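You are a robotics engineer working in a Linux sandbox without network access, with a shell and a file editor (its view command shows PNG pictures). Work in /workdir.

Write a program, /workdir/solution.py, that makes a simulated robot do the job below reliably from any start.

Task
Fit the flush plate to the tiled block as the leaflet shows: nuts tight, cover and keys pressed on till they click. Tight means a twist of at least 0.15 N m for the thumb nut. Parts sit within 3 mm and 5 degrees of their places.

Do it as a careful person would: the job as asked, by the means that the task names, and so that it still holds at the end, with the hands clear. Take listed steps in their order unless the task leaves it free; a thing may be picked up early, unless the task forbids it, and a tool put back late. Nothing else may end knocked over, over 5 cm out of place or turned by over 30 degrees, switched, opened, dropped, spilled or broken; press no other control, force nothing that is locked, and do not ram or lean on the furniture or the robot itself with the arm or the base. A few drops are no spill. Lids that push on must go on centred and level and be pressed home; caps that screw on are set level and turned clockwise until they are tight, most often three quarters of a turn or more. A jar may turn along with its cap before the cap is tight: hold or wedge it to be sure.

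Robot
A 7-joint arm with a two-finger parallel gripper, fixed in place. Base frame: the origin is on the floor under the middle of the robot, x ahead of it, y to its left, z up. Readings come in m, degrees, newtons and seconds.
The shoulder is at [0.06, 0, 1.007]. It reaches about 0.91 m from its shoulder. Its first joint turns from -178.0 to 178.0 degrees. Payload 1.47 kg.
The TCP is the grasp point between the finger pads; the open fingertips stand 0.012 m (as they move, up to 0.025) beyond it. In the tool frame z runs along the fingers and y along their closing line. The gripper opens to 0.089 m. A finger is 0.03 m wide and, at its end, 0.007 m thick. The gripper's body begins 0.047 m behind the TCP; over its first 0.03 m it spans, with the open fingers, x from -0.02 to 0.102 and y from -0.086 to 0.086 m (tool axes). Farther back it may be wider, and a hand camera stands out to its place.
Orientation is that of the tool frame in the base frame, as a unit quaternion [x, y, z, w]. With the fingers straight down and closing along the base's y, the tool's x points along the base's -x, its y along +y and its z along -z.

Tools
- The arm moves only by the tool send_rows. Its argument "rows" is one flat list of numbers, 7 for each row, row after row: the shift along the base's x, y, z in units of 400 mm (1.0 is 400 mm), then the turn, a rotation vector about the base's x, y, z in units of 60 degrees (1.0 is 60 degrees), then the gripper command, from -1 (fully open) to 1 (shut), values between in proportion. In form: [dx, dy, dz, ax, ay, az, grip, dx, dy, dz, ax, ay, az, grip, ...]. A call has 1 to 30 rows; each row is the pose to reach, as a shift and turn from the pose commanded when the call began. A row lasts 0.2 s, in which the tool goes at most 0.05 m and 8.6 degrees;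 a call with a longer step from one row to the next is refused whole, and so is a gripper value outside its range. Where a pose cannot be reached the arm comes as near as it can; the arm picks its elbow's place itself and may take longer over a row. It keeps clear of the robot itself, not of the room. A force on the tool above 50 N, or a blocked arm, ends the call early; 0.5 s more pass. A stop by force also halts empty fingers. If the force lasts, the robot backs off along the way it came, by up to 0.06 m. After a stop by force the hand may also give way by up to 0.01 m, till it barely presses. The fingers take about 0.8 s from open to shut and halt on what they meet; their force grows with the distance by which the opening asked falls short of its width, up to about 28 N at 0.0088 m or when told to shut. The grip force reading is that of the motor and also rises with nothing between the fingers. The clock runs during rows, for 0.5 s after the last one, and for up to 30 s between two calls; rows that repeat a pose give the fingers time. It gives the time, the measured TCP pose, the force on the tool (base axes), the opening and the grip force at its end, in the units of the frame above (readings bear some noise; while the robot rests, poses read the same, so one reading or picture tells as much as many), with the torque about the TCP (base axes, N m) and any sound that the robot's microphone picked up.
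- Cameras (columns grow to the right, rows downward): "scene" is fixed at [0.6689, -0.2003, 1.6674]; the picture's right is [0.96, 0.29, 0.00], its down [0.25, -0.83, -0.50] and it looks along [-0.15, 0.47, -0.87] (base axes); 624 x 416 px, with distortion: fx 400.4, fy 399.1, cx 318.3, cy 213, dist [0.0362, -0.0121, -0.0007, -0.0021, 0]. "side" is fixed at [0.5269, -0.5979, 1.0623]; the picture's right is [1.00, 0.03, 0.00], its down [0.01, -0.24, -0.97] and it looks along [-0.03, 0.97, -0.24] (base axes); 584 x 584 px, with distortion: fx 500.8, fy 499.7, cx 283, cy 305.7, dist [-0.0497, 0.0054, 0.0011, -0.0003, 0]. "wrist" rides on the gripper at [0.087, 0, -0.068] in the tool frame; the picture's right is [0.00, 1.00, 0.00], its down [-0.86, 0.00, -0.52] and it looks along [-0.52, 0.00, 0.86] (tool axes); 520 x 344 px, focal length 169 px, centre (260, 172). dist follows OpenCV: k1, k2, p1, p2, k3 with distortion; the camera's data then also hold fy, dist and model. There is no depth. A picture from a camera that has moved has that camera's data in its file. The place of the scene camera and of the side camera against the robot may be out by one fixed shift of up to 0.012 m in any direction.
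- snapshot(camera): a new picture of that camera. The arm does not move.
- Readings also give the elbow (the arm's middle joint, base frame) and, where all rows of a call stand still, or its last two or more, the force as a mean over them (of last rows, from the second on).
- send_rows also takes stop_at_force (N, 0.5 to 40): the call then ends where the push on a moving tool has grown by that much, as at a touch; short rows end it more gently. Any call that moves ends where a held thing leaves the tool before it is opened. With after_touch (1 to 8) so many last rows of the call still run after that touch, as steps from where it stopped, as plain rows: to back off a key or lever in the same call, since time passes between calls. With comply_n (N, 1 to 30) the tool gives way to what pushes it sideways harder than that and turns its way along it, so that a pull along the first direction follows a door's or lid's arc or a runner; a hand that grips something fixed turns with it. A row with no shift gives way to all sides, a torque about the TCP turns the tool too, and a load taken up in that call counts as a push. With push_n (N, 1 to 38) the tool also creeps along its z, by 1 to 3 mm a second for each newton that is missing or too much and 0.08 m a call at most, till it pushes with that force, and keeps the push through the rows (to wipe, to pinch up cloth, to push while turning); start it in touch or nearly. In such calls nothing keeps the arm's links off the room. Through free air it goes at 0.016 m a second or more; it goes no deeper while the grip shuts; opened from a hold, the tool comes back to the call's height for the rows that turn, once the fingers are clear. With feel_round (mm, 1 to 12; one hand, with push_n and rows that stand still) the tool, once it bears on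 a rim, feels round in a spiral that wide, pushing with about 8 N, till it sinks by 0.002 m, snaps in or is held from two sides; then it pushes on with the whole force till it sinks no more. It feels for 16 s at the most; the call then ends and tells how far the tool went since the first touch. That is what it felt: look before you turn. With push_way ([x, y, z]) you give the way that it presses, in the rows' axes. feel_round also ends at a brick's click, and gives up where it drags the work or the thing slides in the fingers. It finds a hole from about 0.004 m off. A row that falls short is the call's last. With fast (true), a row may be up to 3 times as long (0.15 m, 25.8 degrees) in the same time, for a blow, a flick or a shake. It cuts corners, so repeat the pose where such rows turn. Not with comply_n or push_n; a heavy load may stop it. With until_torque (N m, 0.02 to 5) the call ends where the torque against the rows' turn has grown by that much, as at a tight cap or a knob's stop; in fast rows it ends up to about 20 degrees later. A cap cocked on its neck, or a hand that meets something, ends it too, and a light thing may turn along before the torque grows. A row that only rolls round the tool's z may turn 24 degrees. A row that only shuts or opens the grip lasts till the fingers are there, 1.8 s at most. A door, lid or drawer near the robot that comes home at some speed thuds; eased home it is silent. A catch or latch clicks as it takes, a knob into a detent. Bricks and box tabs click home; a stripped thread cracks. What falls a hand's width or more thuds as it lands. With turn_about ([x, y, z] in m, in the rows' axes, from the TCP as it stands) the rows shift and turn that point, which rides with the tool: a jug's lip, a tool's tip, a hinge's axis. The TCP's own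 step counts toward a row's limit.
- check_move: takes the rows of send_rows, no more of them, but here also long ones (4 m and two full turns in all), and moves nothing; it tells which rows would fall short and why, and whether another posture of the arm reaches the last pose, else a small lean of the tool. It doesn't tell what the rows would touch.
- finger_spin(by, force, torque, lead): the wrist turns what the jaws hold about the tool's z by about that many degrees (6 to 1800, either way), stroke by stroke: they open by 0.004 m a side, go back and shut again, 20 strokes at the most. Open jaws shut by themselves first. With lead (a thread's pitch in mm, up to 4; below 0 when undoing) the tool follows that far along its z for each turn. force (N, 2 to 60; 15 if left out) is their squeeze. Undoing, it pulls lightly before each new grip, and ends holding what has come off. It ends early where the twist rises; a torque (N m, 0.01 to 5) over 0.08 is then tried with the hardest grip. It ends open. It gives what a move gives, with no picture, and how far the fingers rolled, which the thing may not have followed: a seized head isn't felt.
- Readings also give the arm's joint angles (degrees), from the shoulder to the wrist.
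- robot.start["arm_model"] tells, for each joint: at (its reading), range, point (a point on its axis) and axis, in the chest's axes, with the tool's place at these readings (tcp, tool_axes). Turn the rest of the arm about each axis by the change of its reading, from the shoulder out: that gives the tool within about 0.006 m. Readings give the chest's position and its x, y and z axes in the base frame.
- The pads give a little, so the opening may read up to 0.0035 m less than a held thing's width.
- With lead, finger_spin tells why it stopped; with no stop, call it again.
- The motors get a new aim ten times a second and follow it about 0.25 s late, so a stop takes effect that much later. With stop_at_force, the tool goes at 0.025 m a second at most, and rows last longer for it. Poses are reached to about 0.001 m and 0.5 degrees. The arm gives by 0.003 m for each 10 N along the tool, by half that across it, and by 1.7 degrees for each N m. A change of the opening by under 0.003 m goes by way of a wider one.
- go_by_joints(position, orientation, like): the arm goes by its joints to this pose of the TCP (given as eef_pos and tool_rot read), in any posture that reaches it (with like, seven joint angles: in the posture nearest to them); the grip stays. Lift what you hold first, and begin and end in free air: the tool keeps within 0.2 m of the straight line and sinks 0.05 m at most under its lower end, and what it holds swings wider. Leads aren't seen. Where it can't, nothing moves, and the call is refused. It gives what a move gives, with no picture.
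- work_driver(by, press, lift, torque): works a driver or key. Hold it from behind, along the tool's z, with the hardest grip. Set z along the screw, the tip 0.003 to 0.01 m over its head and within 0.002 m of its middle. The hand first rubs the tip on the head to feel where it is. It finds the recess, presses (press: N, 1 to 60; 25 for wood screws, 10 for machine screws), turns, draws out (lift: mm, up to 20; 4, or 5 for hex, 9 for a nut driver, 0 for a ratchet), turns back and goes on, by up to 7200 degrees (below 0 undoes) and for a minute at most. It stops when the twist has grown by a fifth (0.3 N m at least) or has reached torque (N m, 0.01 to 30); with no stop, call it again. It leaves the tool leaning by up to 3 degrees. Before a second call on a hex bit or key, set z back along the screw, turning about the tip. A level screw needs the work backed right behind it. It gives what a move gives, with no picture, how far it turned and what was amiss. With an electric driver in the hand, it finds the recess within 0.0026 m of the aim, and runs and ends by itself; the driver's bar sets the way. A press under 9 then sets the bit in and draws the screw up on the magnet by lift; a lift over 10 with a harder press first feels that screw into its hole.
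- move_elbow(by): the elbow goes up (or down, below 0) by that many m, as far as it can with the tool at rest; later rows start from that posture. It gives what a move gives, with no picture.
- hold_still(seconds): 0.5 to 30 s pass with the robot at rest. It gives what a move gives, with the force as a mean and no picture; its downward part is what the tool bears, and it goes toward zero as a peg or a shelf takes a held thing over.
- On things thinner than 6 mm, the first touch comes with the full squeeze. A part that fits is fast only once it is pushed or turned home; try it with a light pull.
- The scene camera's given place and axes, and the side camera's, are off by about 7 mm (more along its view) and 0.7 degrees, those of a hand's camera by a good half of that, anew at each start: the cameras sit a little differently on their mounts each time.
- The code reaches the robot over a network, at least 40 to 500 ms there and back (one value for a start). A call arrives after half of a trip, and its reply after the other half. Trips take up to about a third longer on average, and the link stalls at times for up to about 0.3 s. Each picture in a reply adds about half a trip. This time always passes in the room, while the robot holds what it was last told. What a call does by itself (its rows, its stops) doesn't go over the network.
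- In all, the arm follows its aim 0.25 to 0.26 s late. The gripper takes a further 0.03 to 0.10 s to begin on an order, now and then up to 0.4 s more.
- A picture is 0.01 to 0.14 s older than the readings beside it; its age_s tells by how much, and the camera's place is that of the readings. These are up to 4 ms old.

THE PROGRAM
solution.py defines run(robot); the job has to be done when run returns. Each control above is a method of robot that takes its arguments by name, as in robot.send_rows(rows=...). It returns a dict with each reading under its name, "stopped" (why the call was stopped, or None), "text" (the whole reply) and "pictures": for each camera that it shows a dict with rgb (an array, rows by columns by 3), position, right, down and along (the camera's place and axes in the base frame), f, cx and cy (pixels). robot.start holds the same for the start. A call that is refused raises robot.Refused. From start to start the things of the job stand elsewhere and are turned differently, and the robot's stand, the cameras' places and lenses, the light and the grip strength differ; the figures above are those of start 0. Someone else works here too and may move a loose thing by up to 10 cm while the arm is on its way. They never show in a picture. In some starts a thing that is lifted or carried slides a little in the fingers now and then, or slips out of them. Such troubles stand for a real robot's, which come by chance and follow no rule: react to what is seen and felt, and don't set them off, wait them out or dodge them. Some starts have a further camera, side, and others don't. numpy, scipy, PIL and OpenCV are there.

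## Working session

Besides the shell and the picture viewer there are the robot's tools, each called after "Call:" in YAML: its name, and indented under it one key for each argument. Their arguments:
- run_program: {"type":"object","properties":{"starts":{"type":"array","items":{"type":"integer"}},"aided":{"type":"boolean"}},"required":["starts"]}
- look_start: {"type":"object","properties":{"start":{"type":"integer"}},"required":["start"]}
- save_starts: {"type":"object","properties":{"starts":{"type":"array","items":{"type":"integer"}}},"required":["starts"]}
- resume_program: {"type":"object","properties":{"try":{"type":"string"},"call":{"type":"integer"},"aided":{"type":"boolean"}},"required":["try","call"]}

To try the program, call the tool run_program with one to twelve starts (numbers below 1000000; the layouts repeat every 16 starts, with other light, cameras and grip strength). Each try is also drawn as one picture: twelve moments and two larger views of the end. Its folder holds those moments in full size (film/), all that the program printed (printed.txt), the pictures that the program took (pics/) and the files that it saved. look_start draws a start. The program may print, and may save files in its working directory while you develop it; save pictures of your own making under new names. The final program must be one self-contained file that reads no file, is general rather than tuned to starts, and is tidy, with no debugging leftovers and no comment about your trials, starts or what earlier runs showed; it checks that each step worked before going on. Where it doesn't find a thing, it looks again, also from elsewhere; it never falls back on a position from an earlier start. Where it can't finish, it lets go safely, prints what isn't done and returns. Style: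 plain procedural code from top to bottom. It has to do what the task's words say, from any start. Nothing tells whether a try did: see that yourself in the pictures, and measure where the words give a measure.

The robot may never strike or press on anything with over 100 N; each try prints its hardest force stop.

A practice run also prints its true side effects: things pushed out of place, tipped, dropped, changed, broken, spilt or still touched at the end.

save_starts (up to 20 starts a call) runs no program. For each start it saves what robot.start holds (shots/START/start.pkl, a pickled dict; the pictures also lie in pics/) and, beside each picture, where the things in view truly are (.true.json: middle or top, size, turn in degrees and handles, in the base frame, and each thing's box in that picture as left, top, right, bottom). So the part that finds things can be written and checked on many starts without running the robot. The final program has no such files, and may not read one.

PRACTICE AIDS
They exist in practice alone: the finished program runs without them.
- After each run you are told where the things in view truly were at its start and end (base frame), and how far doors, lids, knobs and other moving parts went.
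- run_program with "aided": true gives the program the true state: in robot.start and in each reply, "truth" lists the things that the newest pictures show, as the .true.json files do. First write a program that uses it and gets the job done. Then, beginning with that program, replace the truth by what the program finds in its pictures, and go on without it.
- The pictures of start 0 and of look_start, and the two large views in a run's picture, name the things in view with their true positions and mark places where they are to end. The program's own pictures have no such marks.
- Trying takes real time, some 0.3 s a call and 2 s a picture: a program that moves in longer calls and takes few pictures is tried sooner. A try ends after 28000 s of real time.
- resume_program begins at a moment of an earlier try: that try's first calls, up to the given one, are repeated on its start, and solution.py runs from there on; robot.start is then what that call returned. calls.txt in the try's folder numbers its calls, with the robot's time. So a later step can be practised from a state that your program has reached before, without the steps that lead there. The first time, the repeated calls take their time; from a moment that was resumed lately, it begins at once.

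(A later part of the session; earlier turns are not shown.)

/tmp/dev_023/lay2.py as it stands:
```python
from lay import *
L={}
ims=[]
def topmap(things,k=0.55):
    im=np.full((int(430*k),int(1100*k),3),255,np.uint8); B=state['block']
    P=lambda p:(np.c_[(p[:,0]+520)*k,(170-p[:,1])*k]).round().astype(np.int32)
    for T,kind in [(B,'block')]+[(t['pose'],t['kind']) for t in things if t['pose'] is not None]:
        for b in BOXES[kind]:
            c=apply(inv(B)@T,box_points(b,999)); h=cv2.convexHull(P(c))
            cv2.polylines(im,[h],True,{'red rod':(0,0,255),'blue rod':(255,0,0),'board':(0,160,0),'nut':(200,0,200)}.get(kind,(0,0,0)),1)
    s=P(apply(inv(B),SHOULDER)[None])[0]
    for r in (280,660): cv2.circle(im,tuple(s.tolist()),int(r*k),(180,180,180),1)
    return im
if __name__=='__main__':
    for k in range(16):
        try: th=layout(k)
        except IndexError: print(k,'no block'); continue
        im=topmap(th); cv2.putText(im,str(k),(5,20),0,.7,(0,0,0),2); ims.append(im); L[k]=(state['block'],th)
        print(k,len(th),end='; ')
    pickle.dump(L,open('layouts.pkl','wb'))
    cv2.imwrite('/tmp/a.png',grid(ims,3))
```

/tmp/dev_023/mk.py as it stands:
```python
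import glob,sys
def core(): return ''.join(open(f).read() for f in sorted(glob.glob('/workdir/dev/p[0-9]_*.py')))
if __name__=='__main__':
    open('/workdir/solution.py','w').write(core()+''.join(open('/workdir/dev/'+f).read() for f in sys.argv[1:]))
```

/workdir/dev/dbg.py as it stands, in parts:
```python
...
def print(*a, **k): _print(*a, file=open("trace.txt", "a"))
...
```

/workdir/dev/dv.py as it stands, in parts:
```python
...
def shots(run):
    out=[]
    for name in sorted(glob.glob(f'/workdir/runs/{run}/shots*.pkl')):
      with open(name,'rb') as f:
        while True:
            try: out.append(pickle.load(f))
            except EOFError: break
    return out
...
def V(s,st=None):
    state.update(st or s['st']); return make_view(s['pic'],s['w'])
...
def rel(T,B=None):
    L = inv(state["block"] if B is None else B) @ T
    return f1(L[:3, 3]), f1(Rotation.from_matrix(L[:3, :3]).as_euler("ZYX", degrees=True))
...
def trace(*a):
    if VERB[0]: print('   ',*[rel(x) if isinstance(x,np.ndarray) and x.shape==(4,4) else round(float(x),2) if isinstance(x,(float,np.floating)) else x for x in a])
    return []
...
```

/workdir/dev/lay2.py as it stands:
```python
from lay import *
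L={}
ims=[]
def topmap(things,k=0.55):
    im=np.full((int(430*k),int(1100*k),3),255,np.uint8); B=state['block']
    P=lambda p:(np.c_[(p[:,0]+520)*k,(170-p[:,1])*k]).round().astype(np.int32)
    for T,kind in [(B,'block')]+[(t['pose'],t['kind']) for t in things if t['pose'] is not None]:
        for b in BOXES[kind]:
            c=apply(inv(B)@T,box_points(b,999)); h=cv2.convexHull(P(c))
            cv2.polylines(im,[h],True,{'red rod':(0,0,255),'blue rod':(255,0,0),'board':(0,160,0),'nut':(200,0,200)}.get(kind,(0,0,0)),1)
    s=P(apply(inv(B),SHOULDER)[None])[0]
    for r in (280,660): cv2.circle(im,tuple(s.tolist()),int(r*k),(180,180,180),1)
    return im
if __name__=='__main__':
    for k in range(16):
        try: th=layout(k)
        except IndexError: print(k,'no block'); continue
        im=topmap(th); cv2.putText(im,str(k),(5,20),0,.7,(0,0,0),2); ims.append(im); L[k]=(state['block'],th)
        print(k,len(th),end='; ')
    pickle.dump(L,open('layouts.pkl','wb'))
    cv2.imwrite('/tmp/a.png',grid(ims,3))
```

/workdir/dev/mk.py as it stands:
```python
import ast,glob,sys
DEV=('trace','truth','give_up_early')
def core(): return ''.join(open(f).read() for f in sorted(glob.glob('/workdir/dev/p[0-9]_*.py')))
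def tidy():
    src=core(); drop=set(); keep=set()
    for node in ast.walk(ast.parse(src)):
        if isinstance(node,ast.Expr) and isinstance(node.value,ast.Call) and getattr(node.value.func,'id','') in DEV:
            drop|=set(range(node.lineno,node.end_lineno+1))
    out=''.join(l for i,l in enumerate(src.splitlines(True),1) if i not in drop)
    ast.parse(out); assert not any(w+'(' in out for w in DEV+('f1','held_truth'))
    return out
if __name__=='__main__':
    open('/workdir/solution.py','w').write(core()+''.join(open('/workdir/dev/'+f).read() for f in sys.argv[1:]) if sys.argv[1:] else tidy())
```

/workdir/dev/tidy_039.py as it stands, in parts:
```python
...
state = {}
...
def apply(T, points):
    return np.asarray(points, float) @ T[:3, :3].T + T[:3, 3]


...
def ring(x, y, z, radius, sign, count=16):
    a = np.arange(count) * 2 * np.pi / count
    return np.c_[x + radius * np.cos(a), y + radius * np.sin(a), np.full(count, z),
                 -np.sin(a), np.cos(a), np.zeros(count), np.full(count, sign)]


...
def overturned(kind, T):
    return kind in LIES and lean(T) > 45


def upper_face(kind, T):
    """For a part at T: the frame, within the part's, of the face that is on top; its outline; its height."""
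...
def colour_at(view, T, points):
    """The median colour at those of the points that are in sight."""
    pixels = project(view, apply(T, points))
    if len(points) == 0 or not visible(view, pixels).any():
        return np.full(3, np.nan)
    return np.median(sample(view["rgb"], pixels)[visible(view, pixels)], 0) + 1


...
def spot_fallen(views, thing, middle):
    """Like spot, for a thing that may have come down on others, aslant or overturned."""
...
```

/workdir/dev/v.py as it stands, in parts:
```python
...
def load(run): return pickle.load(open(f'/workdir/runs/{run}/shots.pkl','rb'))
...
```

View /tmp/a.png

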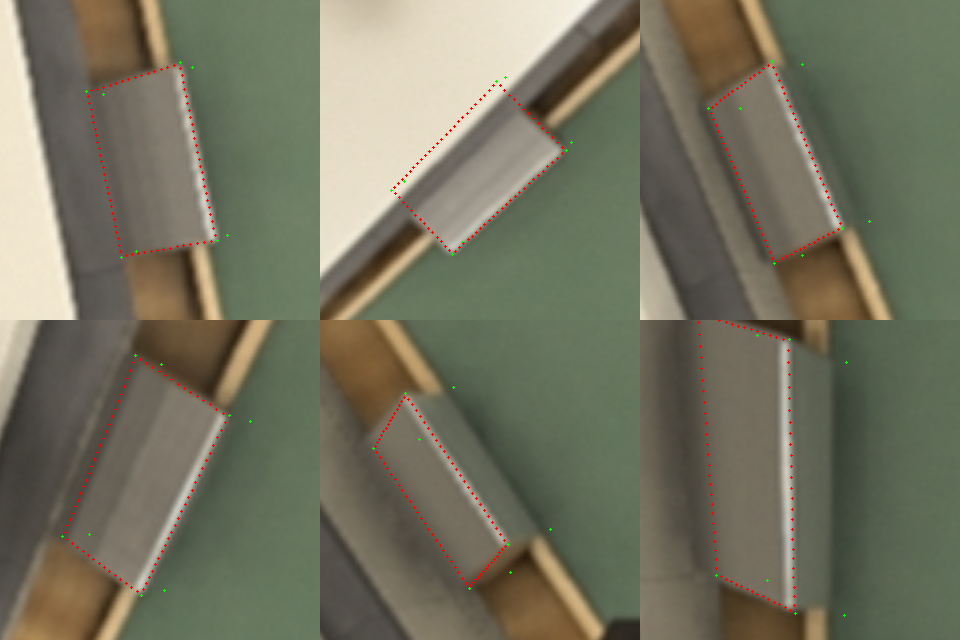

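```bash
cd /workdir/dev; nproc; uptime; grep -l "fallen \|fallen None" ../runs/*/trace.txt | wc -l; for f in $(grep -l " fallen " ../runs/0[23]*/trace.txt); do echo -n "$(basename $(dirname $f)):$(grep -c ' fallen ' $f) "; done; echo; grep -l spot_fallen t*.py stress.py; cat $(grep -l spot_fallen t*.py | sort -V | tail -1)
```

```text
2
 23:26:35 up 10:25,  0 users,  load average: 0.45, 0.24, 0.22
57
025_start48:3 025_start49:9 025_start51:4 025_start54:8 025_start55:2 025_start56:2 025_start59:4 025_start60:11 025_start61:7 025_start62:19 027_start72:2 028_start77:8 028_start78:1 030_start74:1 031_start64:22 031_start81:5 031_start82:15 031_start84:10 031_start85:3 031_start86:11 031_start87:14 031_start89:4 031_start90:8 031_start91:3 033_start104:6 033_start105:1 033_start106:14 033_start107:6 033_start108:9 033_start109:13 033_start110:19 033_start111:11 033_start112:8 033_start113:9 034_start114:4 034_start115:2 034_start116:2 035_start120:1 035_start123:3 035_start125:1 035_start127:10 035_start131:1 036_start56:1 036_start8:1 037_start132:8 037_start133:7 037_start134:7 037_start135:8 037_start137:6 037_start138:6 037_start139:7 037_start142:7 038_start144:1 038_start145:8 038_start150:4 038_start156:1 038_start157:1 
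t27.py
t40.py
tidy_039.py
"""Fits the flush plate to the tiled block, step by step as the leaflet shows.

Lengths are in mm, angles in degrees, and poses are 4 x 4 matrices. The block's frame has its
origin in the middle of the tiles, x to the right and y to the back. A part's frame has its
origin in the middle of its top face; a rod's lies in its head, with y toward the tip.
"""
import functools
import itertools
import re

import cv2
import numpy as np
from scipy.ndimage import maximum_filter1d
from scipy.optimize import linprog
from scipy.spatial.transform import Rotation

state = {}


class Trouble(Exception):
    """A step did not go as planned."""


# ---------------------------------------------------------------- geometry

def pose(x=0.0, y=0.0, z=0.0, yaw=0.0, pitch=0.0, roll=0.0):
    T = np.eye(4)
    T[:3, :3] = Rotation.from_euler("ZYX", [yaw, pitch, roll], degrees=True).as_matrix()
    T[:3, 3] = x, y, z
    return T


def nudge(step):
    """The pose of a small step: three shifts and a rotation vector."""
    T = np.eye(4)
    T[:3, :3] = Rotation.from_rotvec(step[3:6], degrees=True).as_matrix()
    T[:3, 3] = step[:3]
    return T


def inv(T):
    return np.linalg.inv(T)


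def apply(T, points):
    return np.asarray(points, float) @ T[:3, :3].T + T[:3, 3]


def shifted(T, x=0.0, y=0.0, z=0.0):
    """The pose T moved along the base's axes."""
    T = T.copy()
    T[:3, 3] += x, y, z
    return T


def unit(v):
    return v / np.maximum(np.linalg.norm(v, axis=-1, keepdims=True), 1e-9)


def wrap(angle):
    return (angle + 180.0) % 360.0 - 180.0


def heading(v):
    return np.degrees(np.arctan2(v[1], v[0]))


def lean(T):
    """How far the z axis of T is from upright."""
    return np.degrees(np.arccos(np.clip(T[2, 2], -1, 1)))


def gap(A, B):
    """Distance and angle between two poses."""
    turn = Rotation.from_matrix(A[:3, :3].T @ B[:3, :3]).magnitude()
    return np.linalg.norm(A[:3, 3] - B[:3, 3]), np.degrees(turn)


def hand(position, yaw, pitch=0.0, roll=0.0):
    """A tool pose with the fingers down and the camera toward yaw; pitch lifts the camera."""
    return pose(*position, yaw, -pitch, 180.0 + roll)


def hand_angles(T):
    return np.array([heading(T[:, 0]), np.degrees(np.arcsin(np.clip(T[2, 0], -1, 1))), heading((-T[2, 2], -T[2, 1]))])


# ---------------------------------------------------------------- shapes of the things
# An outline is a list of samples: point, direction, and +1 or -1 where the side to the left of
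# the direction (seen from above) is the brighter or the darker one, 0 where either may be.

def line(a, b, sign, spacing=3.0):
    a, b = np.array(a, float), np.array(b, float)
    length = np.linalg.norm(b - a)
    t = np.linspace(1.8, length - 1.8, max(2, int(length / spacing)))[:, None]
    way = np.tile((b - a) / length, (len(t), 1))
    return np.c_[a + t * way, way, np.full(len(t), sign)]


def polygon(corners, z, sign, spacing):
    return np.vstack([line((*corners[i - 1], z), (*corners[i], z), sign, spacing) for i in range(len(corners))])


def rectangle(x0, x1, y0, y1, z, sign, spacing=3.0):
    return polygon([(x0, y0), (x1, y0), (x1, y1), (x0, y1)], z, sign, spacing)


def ring(x, y, z, radius, sign, count=16):
    a = np.arange(count) * 2 * np.pi / count
    return np.c_[x + radius * np.cos(a), y + radius * np.sin(a), np.full(count, z),
                 -np.sin(a), np.cos(a), np.zeros(count), np.full(count, sign)]


def key_outline(half_width, dot):
    return np.vstack([rectangle(-half_width, half_width, -31.5, 31.5, 0, 0), ring(0, 0, 0, dot, -1, 32)])


def cylinder(axis, *sections):
    """Points round a body of revolution; each section is a place on the axis and a radius."""
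    circles = [ring(0, 0, place, radius, 0, 24)[:, :3] for place, radius in sections]
    return np.roll(np.vstack(circles), axis + 1, axis=1)


ROD = [cylinder(1, (-7, 5.8), (-5.8, 7), (7, 7)), cylinder(1, (7, 3), (31, 3), (35, 1.8))]
NUT = [cylinder(2, (-11, 12), (0, 12))]
OUTLINES = {
    "block": np.vstack([rectangle(-67.5, 67.5, -51.5, 51.5, 0, -1, 5), rectangle(-130, 130, -97, 97, 0, 0, 10)]
                       + [ring(x, -85, 0, 5.9, 0) for x in (-26, 26)]
                       + [rectangle(x - 7, x + 7, -17, -11, -26, 1, 2) for x in (-26, 26)]),
    "rocker": np.vstack([rectangle(-8, 8, -29.5, 29.5, 0, 1, 2.5), ring(0, -10.5, 0, 5, -1, 24)]),
    "guide plate": np.vstack([rectangle(-67, 67, -51, 51, 0, 1, 5)] + [ring(x, 0, 0, 3.5, -1) for x in (-26, 26)]),
    "frame": np.vstack([rectangle(-105.6, 105.6, -68, 68, 0, 0, 7), line((58, 36, 0), (58, -36, 0), 0, 5),
                        line((-58, -36, 0), (-58, 36, 0), 0, 5)] + [ring(x, 0, 0, 3.5, -1) for x in (-82, 82)]),
    "nut": np.vstack([ring(0, 0, 0, 12, 0, 32), ring(0, 0, 0, 3.2, -1)]),
    "cover": np.vstack([rectangle(-110.2, 110.2, -72.5, 72.5, 0, 1, 8), rectangle(-55.3, -2.7, -32.6, 32.6, 0, -1, 5),
                        rectangle(8.9, 47.5, -32.6, 32.6, 0, -1, 5)]),
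    "large key": key_outline(24.9, 10.1),
    "small key": key_outline(17.9, 7.25),
    "board": rectangle(-131, 131, -138.5, 138.5, 0, -1, 8),
    "holder": np.vstack([rectangle(-33, 33, -11, 11, 0, 0)] + [ring(x, 0, 0, 4, -1) for x in (-20, 20)]),
}

# How high a thing's origin is over what it lies on, and after which turn it looks the same.
HEIGHTS = {"board": 9, "holder": 30, "cover": 23.8, "frame": 4, "guide plate": 4.8, "rocker": 16, "nut": 11,
           "red rod": 7, "blue rod": 7, "large key": 16, "small key": 16}
SYMMETRY = {"rocker": 360, "guide plate": 180, "frame": 180, "nut": 1, "red rod": 360, "blue rod": 360, "cover": 360,
            "large key": 180, "small key": 180, "board": 180, "holder": 180}
# The room that a thing takes up, as boxes: from and to in x, in y and in z.
BOXES = {
    "block": [(-130, -62, -97, 97, -46, 0), (62, 130, -97, 97, -46, 0), (-62, 62, -97, -46, -46, 0),
              (-62, 62, 46, 97, -46, 0), (-62, 62, -46, 46, -46, -26), (-41, 41, 20, 40, -46, -10),
              (-85, -79, -3, 3, 0, 13), (79, 85, -3, 3, 0, 13)],
    "board": [(-135, 135, -142.5, 142.5, -9, -3.2), (-135, -131, -142.5, 142.5, -9, 0), (131, 135, -142.5, 142.5, -9, 0),
              (-135, 135, -142.5, -138.5, -9, 0), (-135, 135, 138.5, 142.5, -9, 0)],
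    "holder": [(-33, 33, -11, 11, -30, 0)],
    "rocker": [(-8, 8, -29.5, 29.5, -16, 0), (-15, 15, 16.5, 22.5, -11, -5)],
    "guide plate": [(-67, 67, -51, 51, -4.8, 0), (-5, 5, -20, 20, 0, 11)],
    "frame": [(-105.6, -58, -68, 68, -4, 0), (58, 105.6, -68, 68, -4, 0), (-58, 58, -68, -42, -4, 0), (-58, 58, 42, 68, -4, 0),
              (-50, 50, -55, -43, 0, 11), (-50, 50, 43, 55, 0, 11)],
    "nut": [(-11, 11, -11, 11, -11, 0)],
    "red rod": [(-7, 7, -7, 7, -7, 7), (-3, 3, 7, 35, -3, 3)],
    "cover": [(-110, -55, -72.5, 72.5, -23.8, 0), (47, 110, -72.5, 72.5, -23.8, 0), (-2.8, 9, -33, 33, -23.8, 0),
              (-55, 47, -72.5, -32.5, -23.8, 0), (-55, 47, 32.5, 72.5, -23.8, 0)],
    "large key": [(-25.5, 25.5, -32, 32, -16, 0)],
    "small key": [(-18.5, 18.5, -32, 32, -16, 0)],
}
BOXES["blue rod"] = BOXES["red rod"]
# Weights of red, green and blue that bring out a coloured thing.
TINTS = {"red rod": (600, -810, 0), "blue rod": (-477, -477, 900), "board": (-1000, 1000, 0)}
HOLES = {"holder": 20, "guide plate": 26}  # how far from their middles the holes for the rods are
CLICKING = ("cover", "large key", "small key")
LARGE = ("holder", "cover", "frame", "guide plate")
# The other ways in which a small part can come to lie after a fall, each as a pitch and a roll.
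LIES = {"rocker": [(90, 0)], "nut": [(90, 0)], "large key": [(180, 0), (90, 0), (0, 90)], "small key": [(180, 0), (90, 0), (0, 90)]}
NUT_FLIP = pose(z=-11, roll=180)

# The leaflet's steps, each with the part's place from left to right on the block.
STEPS = [("rocker", -26), ("rocker", 26), ("guide plate", 0), ("frame", 0), ("nut", -82), ("nut", 82),
         ("red rod", -26), ("blue rod", 26), ("cover", 0), ("large key", -29), ("small key", 28.2)]
# What each part is lined up with, and its y and z when fitted.
SEATS = {"rocker": ("block", 10.5, -10), "guide plate": ("block", 0, -0.2), "frame": ("block", 0, 4), "nut": ("block", 0, 15),
         "red rod": ("guide plate", 0, 7), "blue rod": ("guide plate", 0, 7), "cover": ("frame", 0, 23.8),
         "large key": ("cover", 0, 30), "small key": ("cover", 0, 30)}
# How high over its goal a part may first touch, and from how high it is surely on its way in.
ENTRIES = {"rocker": (16, 5), "guide plate": (5, 1.2), "frame": (13, 2.5), "nut": (3, 1.2), "cover": (15, 2),
           "large key": (10, 2.5), "small key": (10, 2.5)}
# Places in the block's frame to look down on: a first round, and a second if something is missing.
SURVEYS = ([(-300, -110), (-60, -150), (160, -90), (420, -110)],
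           [(480, 20), (300, -190), (150, 40), (0, -20), (-150, 20), (-200, -190), (-420, -60)])
NUT_TORQUE = 0.25
TABLE_HEIGHT = 740.0
BLOCK_HEIGHT = 46.0
BOARD_HEIGHT = 5.8


def box_points(box, spacing):
    counts = [int(np.ceil((high - low) / spacing)) + 1 for low, high in zip(box[::2], box[1::2])]
    grid = np.stack(np.meshgrid(*[np.linspace(*ends) for ends in zip(box[::2], box[1::2], counts)]), -1).reshape(-1, 3)
    return grid[((grid == box[::2]) | (grid == box[1::2])).any(1)]


@functools.cache
def surface(kind):
    """Points all over a part."""
    if kind == "nut":
        return cylinder(2, *[(z, 12) for z in range(-11, 1)])
    if kind.endswith("rod"):
        return cylinder(1, (-7, 5.8), *[(y, 7) for y in np.linspace(-5.8, 7, 8)], *[(y, 3) for y in range(9, 32, 2)], (33, 2.4), (35.3, 1.6))
    return np.vstack([box_points(box, 2.5 if kind in LIES else 20) for box in BOXES[kind]])


def overturned(kind, T):
    return kind in LIES and lean(T) > 45


def upper_face(kind, T):
    """For a part at T: the frame, within the part's, of the face that is on top; its outline; its height."""
    if not overturned(kind, T):
        return np.eye(4), OUTLINES[kind], HEIGHTS[kind]
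    side = max([pose(pitch=90), pose(pitch=-90), pose(pitch=180), pose(roll=90), pose(roll=-90)], key=lambda side: (T @ side)[2, 2])
    corners = apply(inv(side), box_points(BOXES[kind][0], 999))
    low, high = corners.min(0), corners.max(0)
    x, y, height = high - low
    outline = rectangle(0.3 - x / 2, x / 2 - 0.3, 0.3 - y / 2, y / 2 - 0.3, 0, 1, 2.5)
    return side @ pose(*(low + high)[:2] / 2, high[2]), outline, height


# ---------------------------------------------------------------- pictures

MOUNT = np.array([[0, -0.8559, -0.5171, 86.6], [1, 0, 0, 0], [0, -0.5171, 0.8559, -67.8], [0, 0, 0, 1.0]])


def finger_length(opening):
    """How far the fingertips stand beyond the TCP."""
    return np.sqrt(55.0 ** 2 - (opening / 2 - 9.0) ** 2) - 30.0


def make_view(picture, opening=None):
    """A picture with its camera's data; for the wrist camera, give the fingers' opening."""
    camera = np.eye(4)
    camera[:3] = np.c_[picture["right"], picture["down"], picture["along"], 1000 * np.array(picture["position"])]
    view = {"rgb": picture["rgb"].astype(np.float32), "camera": camera, "dist": picture.get("dist"),
            "focal": np.array([picture["f"], picture.get("fy", picture["f"])]),
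            "centre": np.array([picture["cx"], picture["cy"]]) - 0.5,
            "free": np.ones(picture["rgb"].shape[:2], np.uint8)}
    if opening is not None:
        view["tool"] = camera @ inv(MOUNT)
        view["camera"] = view["tool"] @ state["mount"]
        mask_hand(view, opening)
    view["free"] = cv2.erode(view["free"], np.ones((5, 5), np.uint8), borderValue=0)
    return view


def mask_hand(view, opening):
    tip = finger_length(opening)
    pieces = [[(x, side * (opening / 2 + y), tip - s) for x in (-15.5, 15.5) for y, s in profile]
              for side in (-1, 1)
              for profile in (((0, 0), (8, 0), (0, 40), (13, 40)), ((0, 40), (20, 40), (36, 58), (36, 70), (0, 70)))]
    pieces.append([(x, y, z) for x in (-30, 28) for y in (-90, 90) for z in (-43, -60)])
    margin = 0 if state["calibrated"] else 18
    for piece in pieces:
        hull = cv2.convexHull(project(view, apply(view["tool"], piece)).round().astype(np.int32))
        cv2.fillConvexPoly(view["free"], hull, 0)
        cv2.polylines(view["free"], [hull], True, 0, margin + 1)


def project(view, points):
    local = apply(inv(view["camera"]), points)
    ahead = local[..., 2:] > 5
    xy = np.clip(local[..., :2] / np.where(ahead, local[..., 2:], 1), -20, 20)
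    if view["dist"] is not None:
        k1, k2, p1, p2, k3 = view["dist"]
        x, y = xy[..., 0], xy[..., 1]
        r2 = np.minimum(x * x + y * y, 1.5)
        gain = 1 + k1 * r2 + k2 * r2 ** 2 + k3 * r2 ** 3
        xy = np.stack([x * gain + 2 * p1 * x * y + p2 * (r2 + 2 * x * x),
                       y * gain + p1 * (r2 + 2 * y * y) + 2 * p2 * x * y], -1)
    return np.where(ahead, view["centre"] + view["focal"] * xy, -1000.0)


def sample(image, pixels, how=cv2.INTER_CUBIC):
    """The image's values at an array of pixel positions; zero outside it."""
    grid = pixels.reshape(len(pixels), -1, 2).astype(np.float32)
    return cv2.remap(image, grid, None, how).reshape(pixels.shape[:-1] + image.shape[2:])


def visible(view, pixels):
    return sample(view["free"], pixels, cv2.INTER_NEAREST) > 0


def flatten(view, plane, reach, step):
    """The picture as seen from straight above a plane, with its points and what is visible."""
    xs, ys = (np.arange(-r, r + step / 2, step) for r in reach)
    points = np.stack(np.broadcast_arrays(xs[None], ys[:, None], 0.0), -1)
    pixels = project(view, apply(plane, points))
    return sample(view["rgb"], pixels), points, visible(view, pixels)


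def correlate(image, kernel):
    return cv2.filter2D(np.ascontiguousarray(image, np.float32), -1, np.ascontiguousarray(kernel, np.float32),
                        borderType=cv2.BORDER_CONSTANT)


def best_poses(scores, plane, points, count, apart):
    """The highest scores that lie that far apart, with their poses; scores has a map for each angle."""
    best, found = np.max(list(scores.values()), 0), []
< truncated lines 314-1410 >
...nd_points(state["grip"]), obstacles(thing)
    clear = next((d for d in range(16, 80, 6) if clearance(apply(drawn_back(target, d - 5), points), boxes) > 3), 80)
    travel(drawn_back(target, clear + 12), within=3)
    return drawn_back(target, clear)


def refit(thing, views):
    """Measures the thing in all the views. Where the newest one does not show it, it is to be sought once more."""
    kind = thing["kind"]
    if kind.endswith("rod"):
        quality, T = max(spot_rods(views, kind, thing["pose"][:3, 3], 30), key=lambda one: one[0], default=(0, thing["pose"]))
        rest = floor_at(T[:3, 3], kind) + HEIGHTS[kind]
        T = shifted(T, z=(rest - T[2, 3]) * (abs(rest - T[2, 3]) < 2.5))
    else:
        slack = (3, 3, 2, 2, 2, 0 if kind == "nut" else 3)
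        T, quality = fit_thing(views, kind, thing["pose"], slack, (8, 5, 3, 2, 1.5, 1.5))
        quality = min(quality, fit_thing(views[-1:], kind, T, (0.01,) * 6, (1.5, 1.5))[1])
    if quality >= least_match(kind):
        thing["pose"] = T if lean(T) > (5.5 if kind.endswith("rod") else 4) else pose(*T[:3, 3], heading(T[:, 0]))
    elif all(gap(thing["pose"], missed)[0] > 4 for missed in thing["missed"]):
        thing["missed"].append(thing["pose"])
        raise Trouble("the %s is not where it was" % kind)


def close_on(plan):
    """Shuts the fingers hard on a part that is to be fitted; step by step and lightly on one held by an edge."""
    width = 0 if plan["final"] or plan["width"] < 8 else plan["width"]
    set_opening(max(0, width - 5))
    while state["grip"] > 0 and state["opening"] < state["grip"] + 4:
        set_opening(max(0, state["opening"] - 5))


def take(thing, view, goals):
    """Measures the thing from further sides and grips it; gives the plan that it follows."""
    kind, views = thing["kind"], [view]
    if kind.endswith("rod"):
        views.append(look_across(thing))
        follow_others(views, thing)
        refit(thing, views)
    hover(thing, choose_plan(thing, goals))
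    views.append(snapshot())
    if share_in_sight(state["tool"], thing, views[-1]) > 0.4:
        refit(thing, views)
    plan = choose_plan(thing, goals)
    thing["failed"].append(plan["pose"])
    go_exactly(hover(thing, plan))
    target = thing["pose"] @ plan["pose"]
    feel_to(target, 5)
    if state["tool"][2, 3] > target[2, 3] + 1:
        feel_to(target, 4)
    if gap(state["tool"], target)[0] > 3:
        raise Trouble("the fingers met something beside the %s" % kind)
    close_on(plan)
    if not (plan["width"] - 4 if plan["final"] else 3.5) < state["opening"] < plan["width"] + (2.5 if plan["final"] else 5):
        raise Trouble("the fingers did not close on the %s" % kind)
    seat = inv(plan["pose"])
    x, _, z = (inv(state["tool"]) @ thing["pose"] - seat)[:3, 3]
    state.update(held=(thing, shifted(seat, x, 0, z)), width=state["opening"], taken_at=state["tool"])
    if plan["final"] and not kind.endswith("rod") and see_hold()[1] < least_match(kind):
        raise Trouble("the fingers do not hold the %s as planned" % kind)
    if plan["final"]:
        thing["failed"].pop()
    return plan


def held_pose():
    return state["tool"] @ state["held"][1]


def tool_for(T):
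    """The tool pose that puts the held thing at T."""
    return T @ inv(state["held"][1])


def still_gripped():
    return state["opening"] > state["width"] - 3


def check_grip():
    if not still_gripped():
        raise Trouble("the %s slipped out of the fingers" % state["held"][0]["kind"])


def see_hold():
    """The held thing's pose in the tool's frame as a new picture shows it, and how well it matches."""
    thing, seat = state["held"]
    view = snapshot()
    axes = view["tool"] @ pose(*seat[:3, 3])
    slack = (1, 0.3, 2, 0.3, 3, 0.3)
    fits = []
    for slide in (0, 4, 8, -4):
        T, quality = fit_thing([view], thing["kind"], view["tool"] @ pose(z=slide) @ seat, slack, (6, 4, 3, 2, 1.5, 1.5), axes)
        fits.append((quality - gap(T, view["tool"] @ seat)[0] / 40, quality, T))
        if fits[-1][0] > 0.7:
            break
    _, quality, T = max(fits, key=lambda fit: fit[0])
    return inv(view["tool"]) @ T, quality


def check_hold():
    """Makes sure that the thing is still in the fingers, and notes it if it has slid there."""
    thing, seat = state["held"]
    kind = thing["kind"]
    check_grip()
    seen, quality = see_hold()
    if quality < least_match(kind):
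        raise Trouble("the %s has moved too far in the fingers" % kind)
    across = np.linalg.norm(np.cross((seen - seat)[:3, 3], unit(seat[:3, 3] - MOUNT[:3, 3])))
    if across > 0.8 or gap(seen, seat)[1] > (1 if kind in LARGE else 3):
        state["held"] = thing, seen


def lift(height=14.0):
    go(shifted(state["aim"], z=height), stride=7)


def let_go(spare=3.0):
    state["held"][0]["pose"] = held_pose()
    state["held"] = None
    set_opening(state["width"] + 2 * spare)
    go_by_joints(shifted(state["tool"], z=12), state["reply"]["joint angles"])
    go(shifted(state["aim"], z=14))


def set_down(tool, place):
    """Lowers the held thing till it touches near that tool pose, and leaves it lying at place."""
    thing = state["held"][0]
    if max(gap(state["tool"], tool)) > 3:
        lift()
        travel(shifted(tool, z=20), within=3)
        feel_to(shifted(tool, z=-4), 3)
    let_go()
    thing["pose"] = place


def recover(thing):
    """After a mishap: frees the hand, and puts what it still holds back where it lay."""
    note(state["robot"].hold_still(seconds=0.5))
    if state["held"] and still_gripped():
        set_down(state["taken_at"], thing["pose"])
    elif state["held"]:
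        place, start = held_pose()[:3, 3], thing["pose"][:3, 3]
        state["held"] = None
        thing.update(pose=None, way=list(np.linspace(place, start, int(np.linalg.norm(place - start) / 150 + 1.7))))
        set_opening(state["width"])
        lift(25)
    else:
        set_opening(min(max(state["grip"], state["opening"] + 5), FULL_OPENING))
        lift(30)


# ---------------------------------------------------------------- fitting the parts

def fitted_pose(kind):
    """The measured pose of a fitted part, level and facing the same way as the block."""
    local = inv(state["block"]) @ poses_of(kind)[0]
    return state["block"] @ pose(local[0, 3], local[1, 3], 0, wrap(2 * heading(local[:, 0])) / 2)


def seat_of(kind, x):
    """Where the part is to end."""
    base, y, z = SEATS[kind]
    return (state["block"] if base == "block" else fitted_pose(base)) @ pose(x, y, z, roll=-90 * kind.endswith("rod"))


def goals_for(kind, seat):
    """The poses at which the hand may leave the part, each with a cost."""
    if kind.endswith("rod"):
        return [(pose(*seat[:2, 3], seat[2, 3] + rise, azimuth(seat[:3, 3]) + 90 + yaw, 0, -90), abs(abs(yaw) - 85) / 10 + rise / 3)
                for yaw in (70, 85, 100, -70, -85, -100) for rise in (2, 16, 20, 24)]
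    if kind == "nut":
        return [(seat @ pose(z=6, yaw=yaw), 0) for yaw in range(0, 360, 60)]
    return [(seat @ pose(yaw=yaw), 0) for yaw in range(0, 360, SYMMETRY[kind])]


def insert(kind, goal):
    """Lowers the held part into its place; where it catches, it lifts it, looks and feels again."""
    entry, enough = ENTRIES[kind]
    lift()
    travel(tool_for(shifted(goal, z=entry + 8)), within=3)
    for attempt in range(4):
        check_hold()
        go_exactly(tool_for(shifted(goal, z=entry + 1.5)))
        touched = feel_to(tool_for(shifted(goal, z=-1.5)), 5)
        check_grip()
        if kind == "nut" and not touched and not feel_to(tool_for(shifted(goal, z=-5)), 5) and still_gripped():
            state["held"][0]["pose"] = state["held"][0]["pose"] @ NUT_FLIP
            raise Trouble("the nut is upside down, for its thread does not meet the stud's")
        if attempt and held_pose()[2, 3] - goal[2, 3] > enough:
            push(6, 0.4, feel_round=2 + attempt)
        check_grip()
        if held_pose()[2, 3] - goal[2, 3] <= enough:
            return
        go(tool_for(shifted(goal, z=entry + 6)), stride=5)
    raise Trouble("the %s does not go into its place" % kind)


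def insert_rod(goal):
    """Lowers the held rod into its hole; where the tip lands beside the hole, it probes close by."""
    over = shifted(goal, z=state["block"][2, 3] + 41 - goal[2, 3])
    lift()
    travel(tool_for(shifted(over, z=6)), within=3)
    for along, across in ((0, 0), (2.5, 0), (-2.5, 0), (0, 2), (0, -2), (5, 0), (-5, 0)):
        aside = along * goal[:3, 2] + across * goal[:3, 0]
        go_exactly(tool_for(shifted(over, *aside)))
        feel_to(tool_for(shifted(goal, *aside + (0, 0, -1.5))), 3)
        check_grip()
        if held_pose()[2, 3] - state["block"][2, 3] < 33 or held_pose()[2, 3] < goal[2, 3] + 1:
            if along or across:
                feel_to(tool_for(shifted(goal, *aside / 2)), 3)
            return
    raise Trouble("the rod does not go into its hole")


def press(point, force):
    """Presses on a point with the tips of the shut fingers."""
    T = hand(point + (0, 0, finger_length(0)), heading(state["block"][:, 1]))
    state["grip"] = 0
    travel(shifted(T, z=14), within=3)
    go_exactly(shifted(T, z=2.5))
    push(min(force, 4), 1.2)
    push(force)
    go(shifted(T, z=14), stride=7)


def clicked():
    return 2 * sum(sound in ("snap", "click") for sound in state["sounds"]) > len(state["sounds"])


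def click_on(kind, seat):
    """Presses the part till it is heard to click."""
    for x, force in ((0, 6), (0, 10), (-12, 12), (12, 12), (0, 16)):
        if not clicked():
            press(apply(seat, (3.1 + 7 * x if kind == "cover" else x, 0, 0)), force + 4 * (kind == "cover"))
    if not clicked():
        raise Trouble("the %s does not click on" % kind)


def screw_down():
    """Turns the held nut down its stud till the twist has reached its mark twice in a row."""
    state["held"][0]["pose"] = held_pose()
    state["held"], tight = None, 0
    for _ in range(8):
        reply = note(state["robot"].finger_spin(by=90 if tight else 1440, force=15, torque=NUT_TORQUE, lead=1.0))
        state["grip"] = 34
        if reply["stopped"] and "twist" not in reply["stopped"]:
            break
        tight = tight + 1 if reply["stopped"] and (abs(reply["fingers rolled"]) < 30 or not tight) else 0
        if tight == 2:
            return lift(25)
    raise Trouble("the nut does not get tight")


def misfit(thing, seat):
    """How far the part is from its seat: across, upward, and in its angle."""
    kind = thing["kind"]
    off = inv(seat) @ thing["pose"]
    shift = (thing["pose"] - seat)[:3, 3]
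    if kind.endswith("rod"):
        angle = np.degrees(np.arccos(np.clip(off[1, 1], -1, 1)))
    else:
        half = SYMMETRY[kind] / 2
        angle = max(lean(off), abs((heading(off[:, 0]) + half) % (2 * half) - half))
    return np.linalg.norm(shift[:2]), shift[2], angle


def measure_fit(thing, seat):
    """Measures the part from two sides; tells whether it sits in its place."""
    kind = thing["kind"]
    views = [snapshot()]
    state["grip"] = FULL_OPENING
    travel(camera_on(seat[:3, 3], 150, azimuth(seat[:3, 3]) + 40, 20))
    views.append(snapshot())
    slack = (2, 4, 2, 0.5, 0, 0.5) if kind.endswith("rod") else (2, 2, 3, 3, 3, 0 if kind == "nut" else 2)
    fits = [fit_thing(views, kind, start, slack, (5, 3, 2, 1.5, 1.5)) for start in (seat, thing["pose"])]
    thing["pose"], quality = max(fits, key=lambda fit: fit[1])
    across, up, angle = misfit(thing, seat)
    level = angle < (1.5 if kind in LARGE else 4.5)
    return quality > 0.5 and across < 2.2 and -3.5 < up < (3.5 if kind.endswith("rod") else 1.6) and level


def put_in(kind, goal, seat):
    """Brings the held part to its seat and leaves it there."""
    state["sounds"] = []
    if kind.endswith("rod"):
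        insert_rod(goal)
    elif kind != "nut" or np.linalg.norm((held_pose() - seat)[:2, 3]) > 4:
        insert(kind, goal)
    if kind == "nut":
        return screw_down()
    if kind == "cover":
        push(10)
    let_go()


def fit_once(thing, seat):
    """One go at fitting the part; tells whether it then sits in its place."""
    kind, fell = thing["kind"], "way" in thing
    view = locate(thing)
    across, up, angle = misfit(thing, seat)
    if kind == "nut" or not fell or across > 2.5 or up > 6 or angle > 6:
        plan = take(thing, view, goals_for(kind, seat))
        if not plan["final"]:
            set_down(tool_for(plan["goal"]), laid_at(plan["goal"][:3, 3], kind, plan["goal"]))
            thing["failed"] = []
            return False
        put_in(kind, plan["goal"], seat)
    if kind in CLICKING:
        click_on(kind, seat)
    return measure_fit(thing, seat)


def fit_part(kind, x):
    """Does one step of the leaflet, and tries again where something goes wrong."""
    loose = [thing for thing in state["things"] if thing["kind"] == kind and not thing["settled"]]
    thing = min(loose, key=lambda thing: np.inf if thing["pose"] is None else gap(thing["pose"], seat_of(kind, x))[0])
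    reason, shaken = "the %s does not sit in its place" % kind, False
    for attempt in range(20):
        try:
            if shaken:
                recover(thing)
                shaken = False
            if attempt % 2:
                recheck_block()
            seat = seat_of(kind, x)
            if fit_once(thing, seat):
                level = pose(*thing["pose"][:2, 3], seat[2, 3], heading(thing["pose"][:, 0]))
                return thing.update(settled=True, pose=seat if kind.endswith("rod") else level)
        except (Trouble, state["robot"].Refused) as trouble:
            reason, shaken = str(trouble), True
    raise Trouble(reason)


# ---------------------------------------------------------------- the job

def set_up(robot):
    start = robot.start
    kinds = ["board", "board", "holder"] + [kind for kind, _ in STEPS]
    state.update(robot=robot, arm=start["arm_model"], chest=pose(*(1000 * np.array(start["chest position"]))), mount=MOUNT,
                 calibrated=False, grip=FULL_OPENING, offsets=[np.zeros(3)], held=None, sounds=[],
                 things=[{"kind": kind, "pose": None, "settled": False, "failed": [], "missed": []} for kind in kinds])
    note(start)


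def withdraw():
    """Puts down what the hand still holds, and leaves the empty hand high over the table."""
    try:
        if state["held"]:
            recover(state["held"][0])
        if state["calibrated"]:
            unwind()
    except (Trouble, state["robot"].Refused) as trouble:
        print("The hand could not be drawn back: %s." % trouble)


def run(robot):
    set_up(robot)
    left = list(STEPS)
    try:
        measure_block()
        survey()
        while left:
            fit_part(*left[0])
            del left[0]
        print("The flush plate is fitted.")
    except Exception as trouble:
        print("Stopped: %s. Not done: %s." % (trouble, ", ".join(kind for kind, _ in left)))
    withdraw()
```

```bash
cd /workdir/dev; mv tidy_039.py old5/; cat > r3.py <<'E'
import dv,re,os
from dv import *
TN={"rocker":"rocker","nut":"thumb nut","large key":"large flush key","small key":"small flush key"}
L=[]; dv.trace=lambda *a: L.append(a)
out=[]
for run in sys.argv[2:]:
    run=os.path.basename(run.rstrip('/'))
    if not os.path.exists(f'/workdir/runs/{run}/trace.txt'): continue
    ns=[int(m) for m in re.findall(r'^#(\d+) \S+ fallen ',open(f'/workdir/runs/{run}/trace.txt').read(),re.M)]
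    if not ns: continue
    S=shots(run); seen={}
    for n in ns:
        pair=[s for s in S if s['n']<=n][-2:]; kind=pair[-1]['tag']
        if kind not in TN or kind=='nut': continue
        seen[kind]=seen.get(kind,0)+1
        if seen[kind]>4: continue
        vs=[V(s,pair[-1]['st']) for s in pair]
        th=[t for t in state['things'] if t['kind']==kind and not t['settled']]
        th=min(th,key=lambda t:t['pose'] is not None)
        cam=vs[0]['camera']; mid=cam[:3,3]+cam[:3,2]*(state['table']-cam[2,3])/cam[2,2]
        tr=[t for s in pair for t in s['truth'] or [] if t['name']==TN[kind]]
        L.clear(); spot_fallen(vs,th,mid)
        for _,lie,T,q,ll,cl in L:
            if q>0.6 and overturned(kind,T):
                c=apply(T,(0,0,-8)); err=min([np.linalg.norm(1000*np.array(t['centre'])+np.mean(state['offsets'],0)-c) for t in tr],default=999)
                cols=[colour_at(v,T,apply(upper_face(kind,T)[0],ring(0,0,0,3,0)[:,:3]))/state['grey'] for v in vs]
                out.append(dict(run=run,n=n,kind=kind,lie=lie,q=q,ll=ll,cl=cl,err=err,cols=cols,T=rel(T),tilt=[t['tilt'] for t in tr]))
pickle.dump(out,open(sys.argv[1],'wb'))
E
(OMP_NUM_THREADS=1 python3 r3.py /tmp/r3a.pkl ../runs/031_* ../runs/035_* ../runs/038_* &
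OMP_NUM_THREADS=1 python3 r3.py /tmp/r3b.pkl ../runs/033_* ../runs/037_* ; wait) 2>&1 | tail -5
python3 - <<'E'
import pickle,numpy as np
O=pickle.load(open('/tmp/r3a.pkl','rb'))+pickle.load(open('/tmp/r3b.pkl','rb'))
seen=set()
for o in sorted(O,key=lambda o:(o['err']<7,-o['q'])):
    k=(o['run'],o['n'],o['err']<7,o['lie'])
    if o['q']>(0.7 if o['err']<7 else 0.8) and k not in seen:
        seen.add(k); print(o['run'],o['n'],o['kind'],o['lie'],'q%.2f'%o['q'],int(o['ll']),int(o['cl']),'err%.0f'%o['err'],[('%.2f'%c.max(),'%.2f'%(c.max()/c.min())) for c in o['cols']],o['tilt'][:1])
E
```

```text
Still running in the background as job /tmp/bash_jobs.1000/19c80f99b26e (pid 8528).
```

```bash
J=/tmp/bash_jobs.1000/19c80f99b26e; ls $J; cat $J/rc 2>/dev/null; cat $J/stdout | cut -c1-170 | head -120; cat $J/stderr | tail -5; ps aux | grep r3.py | grep -v grep | cut -c1-150
```

```text
pid
rc
stderr
stdout
waiter
0
037_start138 422 small key (0, 90) q0.95 1 1 err89 [('2.13', '1.22'), ('nan', 'nan')] [0]
037_start142 440 small key (90, 0) q0.91 0 1 err213 [('1.37', '1.80'), ('0.75', '1.73')] [0]
033_start104 147 rocker (90, 0) q0.90 0 1 err182 [('1.03', '2.23'), ('1.07', '1.00')] [0]
038_start145 282 large key (0, 90) q0.89 1 0 err8 [('2.07', '1.03'), ('2.90', '1.17')] [90]
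033_start111 482 small key (90, 0) q0.89 0 1 err221 [('1.82', '1.57'), ('nan', 'nan')] [180]
033_start104 118 rocker (90, 0) q0.88 0 1 err182 [('1.04', '2.46'), ('nan', 'nan')] [0]
031_start86 179 rocker (90, 0) q0.88 0 1 err185 [('1.13', '1.25'), ('1.30', '1.01')] [90]
033_start109 85 rocker (90, 0) q0.88 0 1 err240 [('0.87', '2.07'), ('nan', 'nan')] [51]
033_start113 135 rocker (90, 0) q0.87 0 1 err175 [('0.74', '1.31'), ('0.74', '1.13')] [90]
037_start134 351 large key (180, 0) q0.87 0 0 err155 [('1.21', '2.28'), ('1.66', '1.52')] [0]
031_start87 308 large key (0, 90) q0.87 0 1 err115 [('1.71', '1.60'), ('1.85', '1.54')] [175]
037_start134 401 small key (90, 0) q0.85 0 0 err96 [('0.95', '1.02'), ('1.41', '1.66')] [0]
033_start111 478 small key (0, 90) q0.85 0 1 err284 [('0.98', '1.03'), ('0.99', '1.03')] [180]
037_start139 42 rocker (90, 0) q0.84 0 0 err216 [('0.97', '1.15'), ('nan', 'nan')] [0]
031_start87 308 large key (90, 0) q0.84 0 0 err126 [('1.74', '1.59'), ('1.83', '1.56')] [175]
037_start138 43 rocker (90, 0) q0.84 0 1 err101 [('0.22', '1.10'), ('0.37', '1.03')] [31]
037_start139 388 large key (90, 0) q0.83 0 1 err114 [('1.51', '1.71'), ('1.15', '1.66')] [0]
031_start87 328 large key (180, 0) q0.83 0 0 err210 [('1.45', '2.97'), ('0.93', '1.32')] [175]
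033_start111 486 small key (90, 0) q0.82 0 1 err124 [('1.64', '1.75'), ('2.10', '1.64')] [180]
037_start135 50 rocker (90, 0) q0.82 1 1 err11 [('1.86', '1.05'), ('2.20', '1.02')] [0]
031_start86 210 rocker (90, 0) q0.81 0 1 err184 [('1.13', '1.30'), ('1.32', '1.01')] [90]
031_start64 618 small key (0, 90) q0.81 1 1 err150 [('2.35', '1.35'), ('nan', 'nan')] [180]
033_start110 545 small key (90, 0) q0.81 0 1 err203 [('1.40', '1.71'), ('0.79', '2.15')] [90]
031_start82 68 rocker (90, 0) q0.81 1 1 err261 [('1.40', '1.03'), ('1.22', '1.03')] [35]
031_start82 464 small key (180, 0) q0.81 0 1 err129 [('1.09', '1.77'), ('0.60', '1.09')] [90]
033_start111 478 small key (90, 0) q0.81 0 1 err393 [('2.10', '1.50'), ('2.12', '1.49')] [180]
031_start82 62 rocker (90, 0) q0.80 0 1 err188 [('0.84', '1.15'), ('0.60', '1.17')] [35]
033_start110 571 small key (180, 0) q0.80 0 1 err168 [('0.96', '1.54'), ('0.46', '1.42')] [90]
033_start111 478 small key (180, 0) q0.80 0 1 err456 [('2.02', '1.69'), ('2.03', '1.68')] [180]
031_start64 610 small key (180, 0) q1.00 1 1 err1 [('2.78', '1.07'), ('2.86', '1.06')] [180]
031_start64 618 small key (180, 0) q1.00 1 1 err1 [('1.66', '1.03'), ('1.88', '1.02')] [180]
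031_start64 622 small key (180, 0) q1.00 1 1 err1 [('2.54', '1.06'), ('2.66', '1.07')] [180]
031_start82 464 small key (0, 90) q1.00 1 1 err2 [('2.49', '1.02'), ('2.49', '1.02')] [90]
031_start82 468 small key (0, 90) q1.00 1 1 err2 [('1.52', '1.06'), ('1.72', '1.04')] [90]
031_start82 498 small key (0, 90) q1.00 1 1 err2 [('2.38', '1.05'), ('2.49', '1.02')] [90]
031_start85 437 small key (180, 0) q1.00 0 1 err0 [('0.99', '1.04'), ('0.97', '1.04')] [0]
031_start87 308 large key (180, 0) q1.00 1 1 err0 [('1.59', '1.01'), ('1.72', '1.02')] [175]
031_start87 312 large key (180, 0) q1.00 1 1 err1 [('2.50', '1.20'), ('2.52', '1.21')] [175]
031_start87 441 small key (180, 0) q1.00 1 1 err0 [('2.07', '1.03'), ('2.09', '1.04')] [180]
031_start87 447 small key (180, 0) q1.00 1 1 err1 [('1.75', '1.01'), ('2.18', '1.05')] [180]
038_start145 282 large key (90, 0) q1.00 1 1 err2 [('2.11', '1.03'), ('2.91', '1.17')] [90]
038_start145 298 large key (180, 0) q1.00 1 1 err1 [('1.82', '1.01'), ('1.88', '1.01')] [180]
033_start108 508 large key (180, 0) q1.00 0 1 err1 [('0.87', '1.03'), ('1.11', '1.04')] [0]
033_start110 490 large key (180, 0) q1.00 0 1 err1 [('1.14', '1.02'), ('1.26', '1.02')] [0]
033_start110 537 small key (90, 0) q1.00 1 1 err1 [('1.79', '1.02'), ('1.80', '1.03')] [90]
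033_start110 545 small key (90, 0) q1.00 1 1 err2 [('1.67', '1.04'), ('1.95', '1.01')] [90]
033_start111 475 small key (180, 0) q1.00 1 1 err1 [('2.40', '1.09'), ('2.38', '1.13')] [180]
033_start111 486 small key (180, 0) q1.00 1 1 err1 [('1.40', '1.04'), ('1.79', '1.01')] [180]
033_start112 302 large key (180, 0) q1.00 1 1 err2 [('2.25', '1.04'), ('2.33', '1.08')] [180]
033_start112 306 large key (180, 0) q1.00 1 1 err1 [('2.05', '1.01'), ('2.33', '1.08')] [180]
033_start112 334 large key (180, 0) q1.00 1 1 err1 [('2.00', '1.01'), ('2.16', '1.02')] [180]
033_start112 363 large key (180, 0) q1.00 1 1 err2 [('1.99', '1.01'), ('2.13', '1.03')] [180]
033_start113 44 rocker (90, 0) q1.00 1 0 err1 [('1.96', '1.03'), ('1.94', '1.06')] [0]
033_start113 90 rocker (90, 0) q1.00 1 1 err1 [('2.01', '1.02'), ('1.95', '1.03')] [90]
033_start113 109 rocker (90, 0) q1.00 1 1 err1 [('1.99', '1.03'), ('2.10', '1.04')] [90]
037_start132 44 rocker (90, 0) q1.00 1 0 err1 [('1.91', '1.04'), ('2.17', '1.18')] [0]
037_start132 89 rocker (90, 0) q1.00 1 1 err1 [('1.89', '1.04'), ('2.05', '1.12')] [170]
037_start133 53 rocker (90, 0) q1.00 1 1 err1 [('2.41', '1.20'), ('2.38', '1.19')] [0]
037_start133 398 large key (180, 0) q1.00 0 1 err0 [('1.09', '1.02'), ('1.27', '1.01')] [0]
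037_start134 65 rocker (90, 0) q1.00 1 0 err1 [('1.91', '1.06'), ('2.17', '1.04')] [0]
037_start134 351 large key (180, 0) q1.00 0 1 err1 [('1.06', '1.04'), ('1.18', '1.02')] [0]
037_start134 401 small key (180, 0) q1.00 0 1 err1 [('1.19', '1.04'), ('1.38', '1.02')] [0]
037_start137 42 rocker (90, 0) q1.00 1 0 err1 [('2.17', '1.02'), ('2.18', '1.03')] [0]
037_start137 86 rocker (90, 0) q1.00 1 1 err1 [('1.88', '1.04'), ('2.01', '1.03')] [90]
037_start138 422 small key (180, 0) q1.00 0 1 err1 [('1.18', '1.02'), ('1.34', '1.02')] [0]
037_start139 388 large key (180, 0) q1.00 0 1 err1 [('1.28', '1.06'), ('1.36', '1.05')] [0]
033_start110 64 rocker (90, 0) q0.99 1 1 err2 [('1.99', '1.06'), ('2.17', '1.04')] [0]
037_start142 66 rocker (90, 0) q0.99 1 1 err0 [('2.20', '1.04'), ('2.11', '1.03')] [0]
037_start135 50 rocker (90, 0) q0.99 1 1 err1 [('1.85', '1.05'), ('2.20', '1.02')] [0]
037_start133 449 small key (180, 0) q0.99 1 1 err0 [('2.47', '1.23'), ('2.47', '1.23')] [180]
031_start82 472 small key (0, 90) q0.99 1 1 err2 [('1.56', '1.04'), ('2.28', '1.01')] [90]
033_start110 541 small key (90, 0) q0.98 1 1 err1 [('1.65', '1.06'), ('1.71', '1.03')] [90]
031_start87 304 large key (180, 0) q0.98 1 1 err2 [('2.52', '1.21'), ('2.51', '1.21')] [175]
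037_start132 600 small key (180, 0) q0.98 1 1 err1 [('1.36', '1.04'), ('1.33', '1.04')] [4]
037_start142 440 small key (180, 0) q0.98 0 1 err1 [('1.01', '1.04'), ('1.09', '1.03')] [0]
037_start135 398 large key (180, 0) q0.96 0 1 err1 [('1.06', '1.02'), ('1.38', '1.02')] [0]
037_start142 396 large key (180, 0) q0.96 0 1 err1 [('1.08', '1.02'), ('1.25', '1.03')] [2]
037_start135 101 rocker (90, 0) q0.94 1 0 err1 [('1.86', '1.05'), ('1.93', '1.03')] [0]
031_start64 614 small key (180, 0) q0.92 1 1 err4 [('1.50', '1.07'), ('1.77', '1.03')] [180]
031_start86 153 rocker (90, 0) q0.92 1 1 err1 [('2.19', '1.02'), ('2.14', '1.03')] [90]
031_start84 463 large key (180, 0) q0.89 0 1 err1 [('1.04', '1.03'), ('1.19', '1.02')] [0]
037_start132 421 large key (180, 0) q0.87 0 1 err0 [('1.02', '1.03'), ('1.15', '1.01')] [0]
033_start104 468 large key (180, 0) q0.78 0 1 err5 [('0.88', '1.03'), ('1.16', '1.01')] [0]
```

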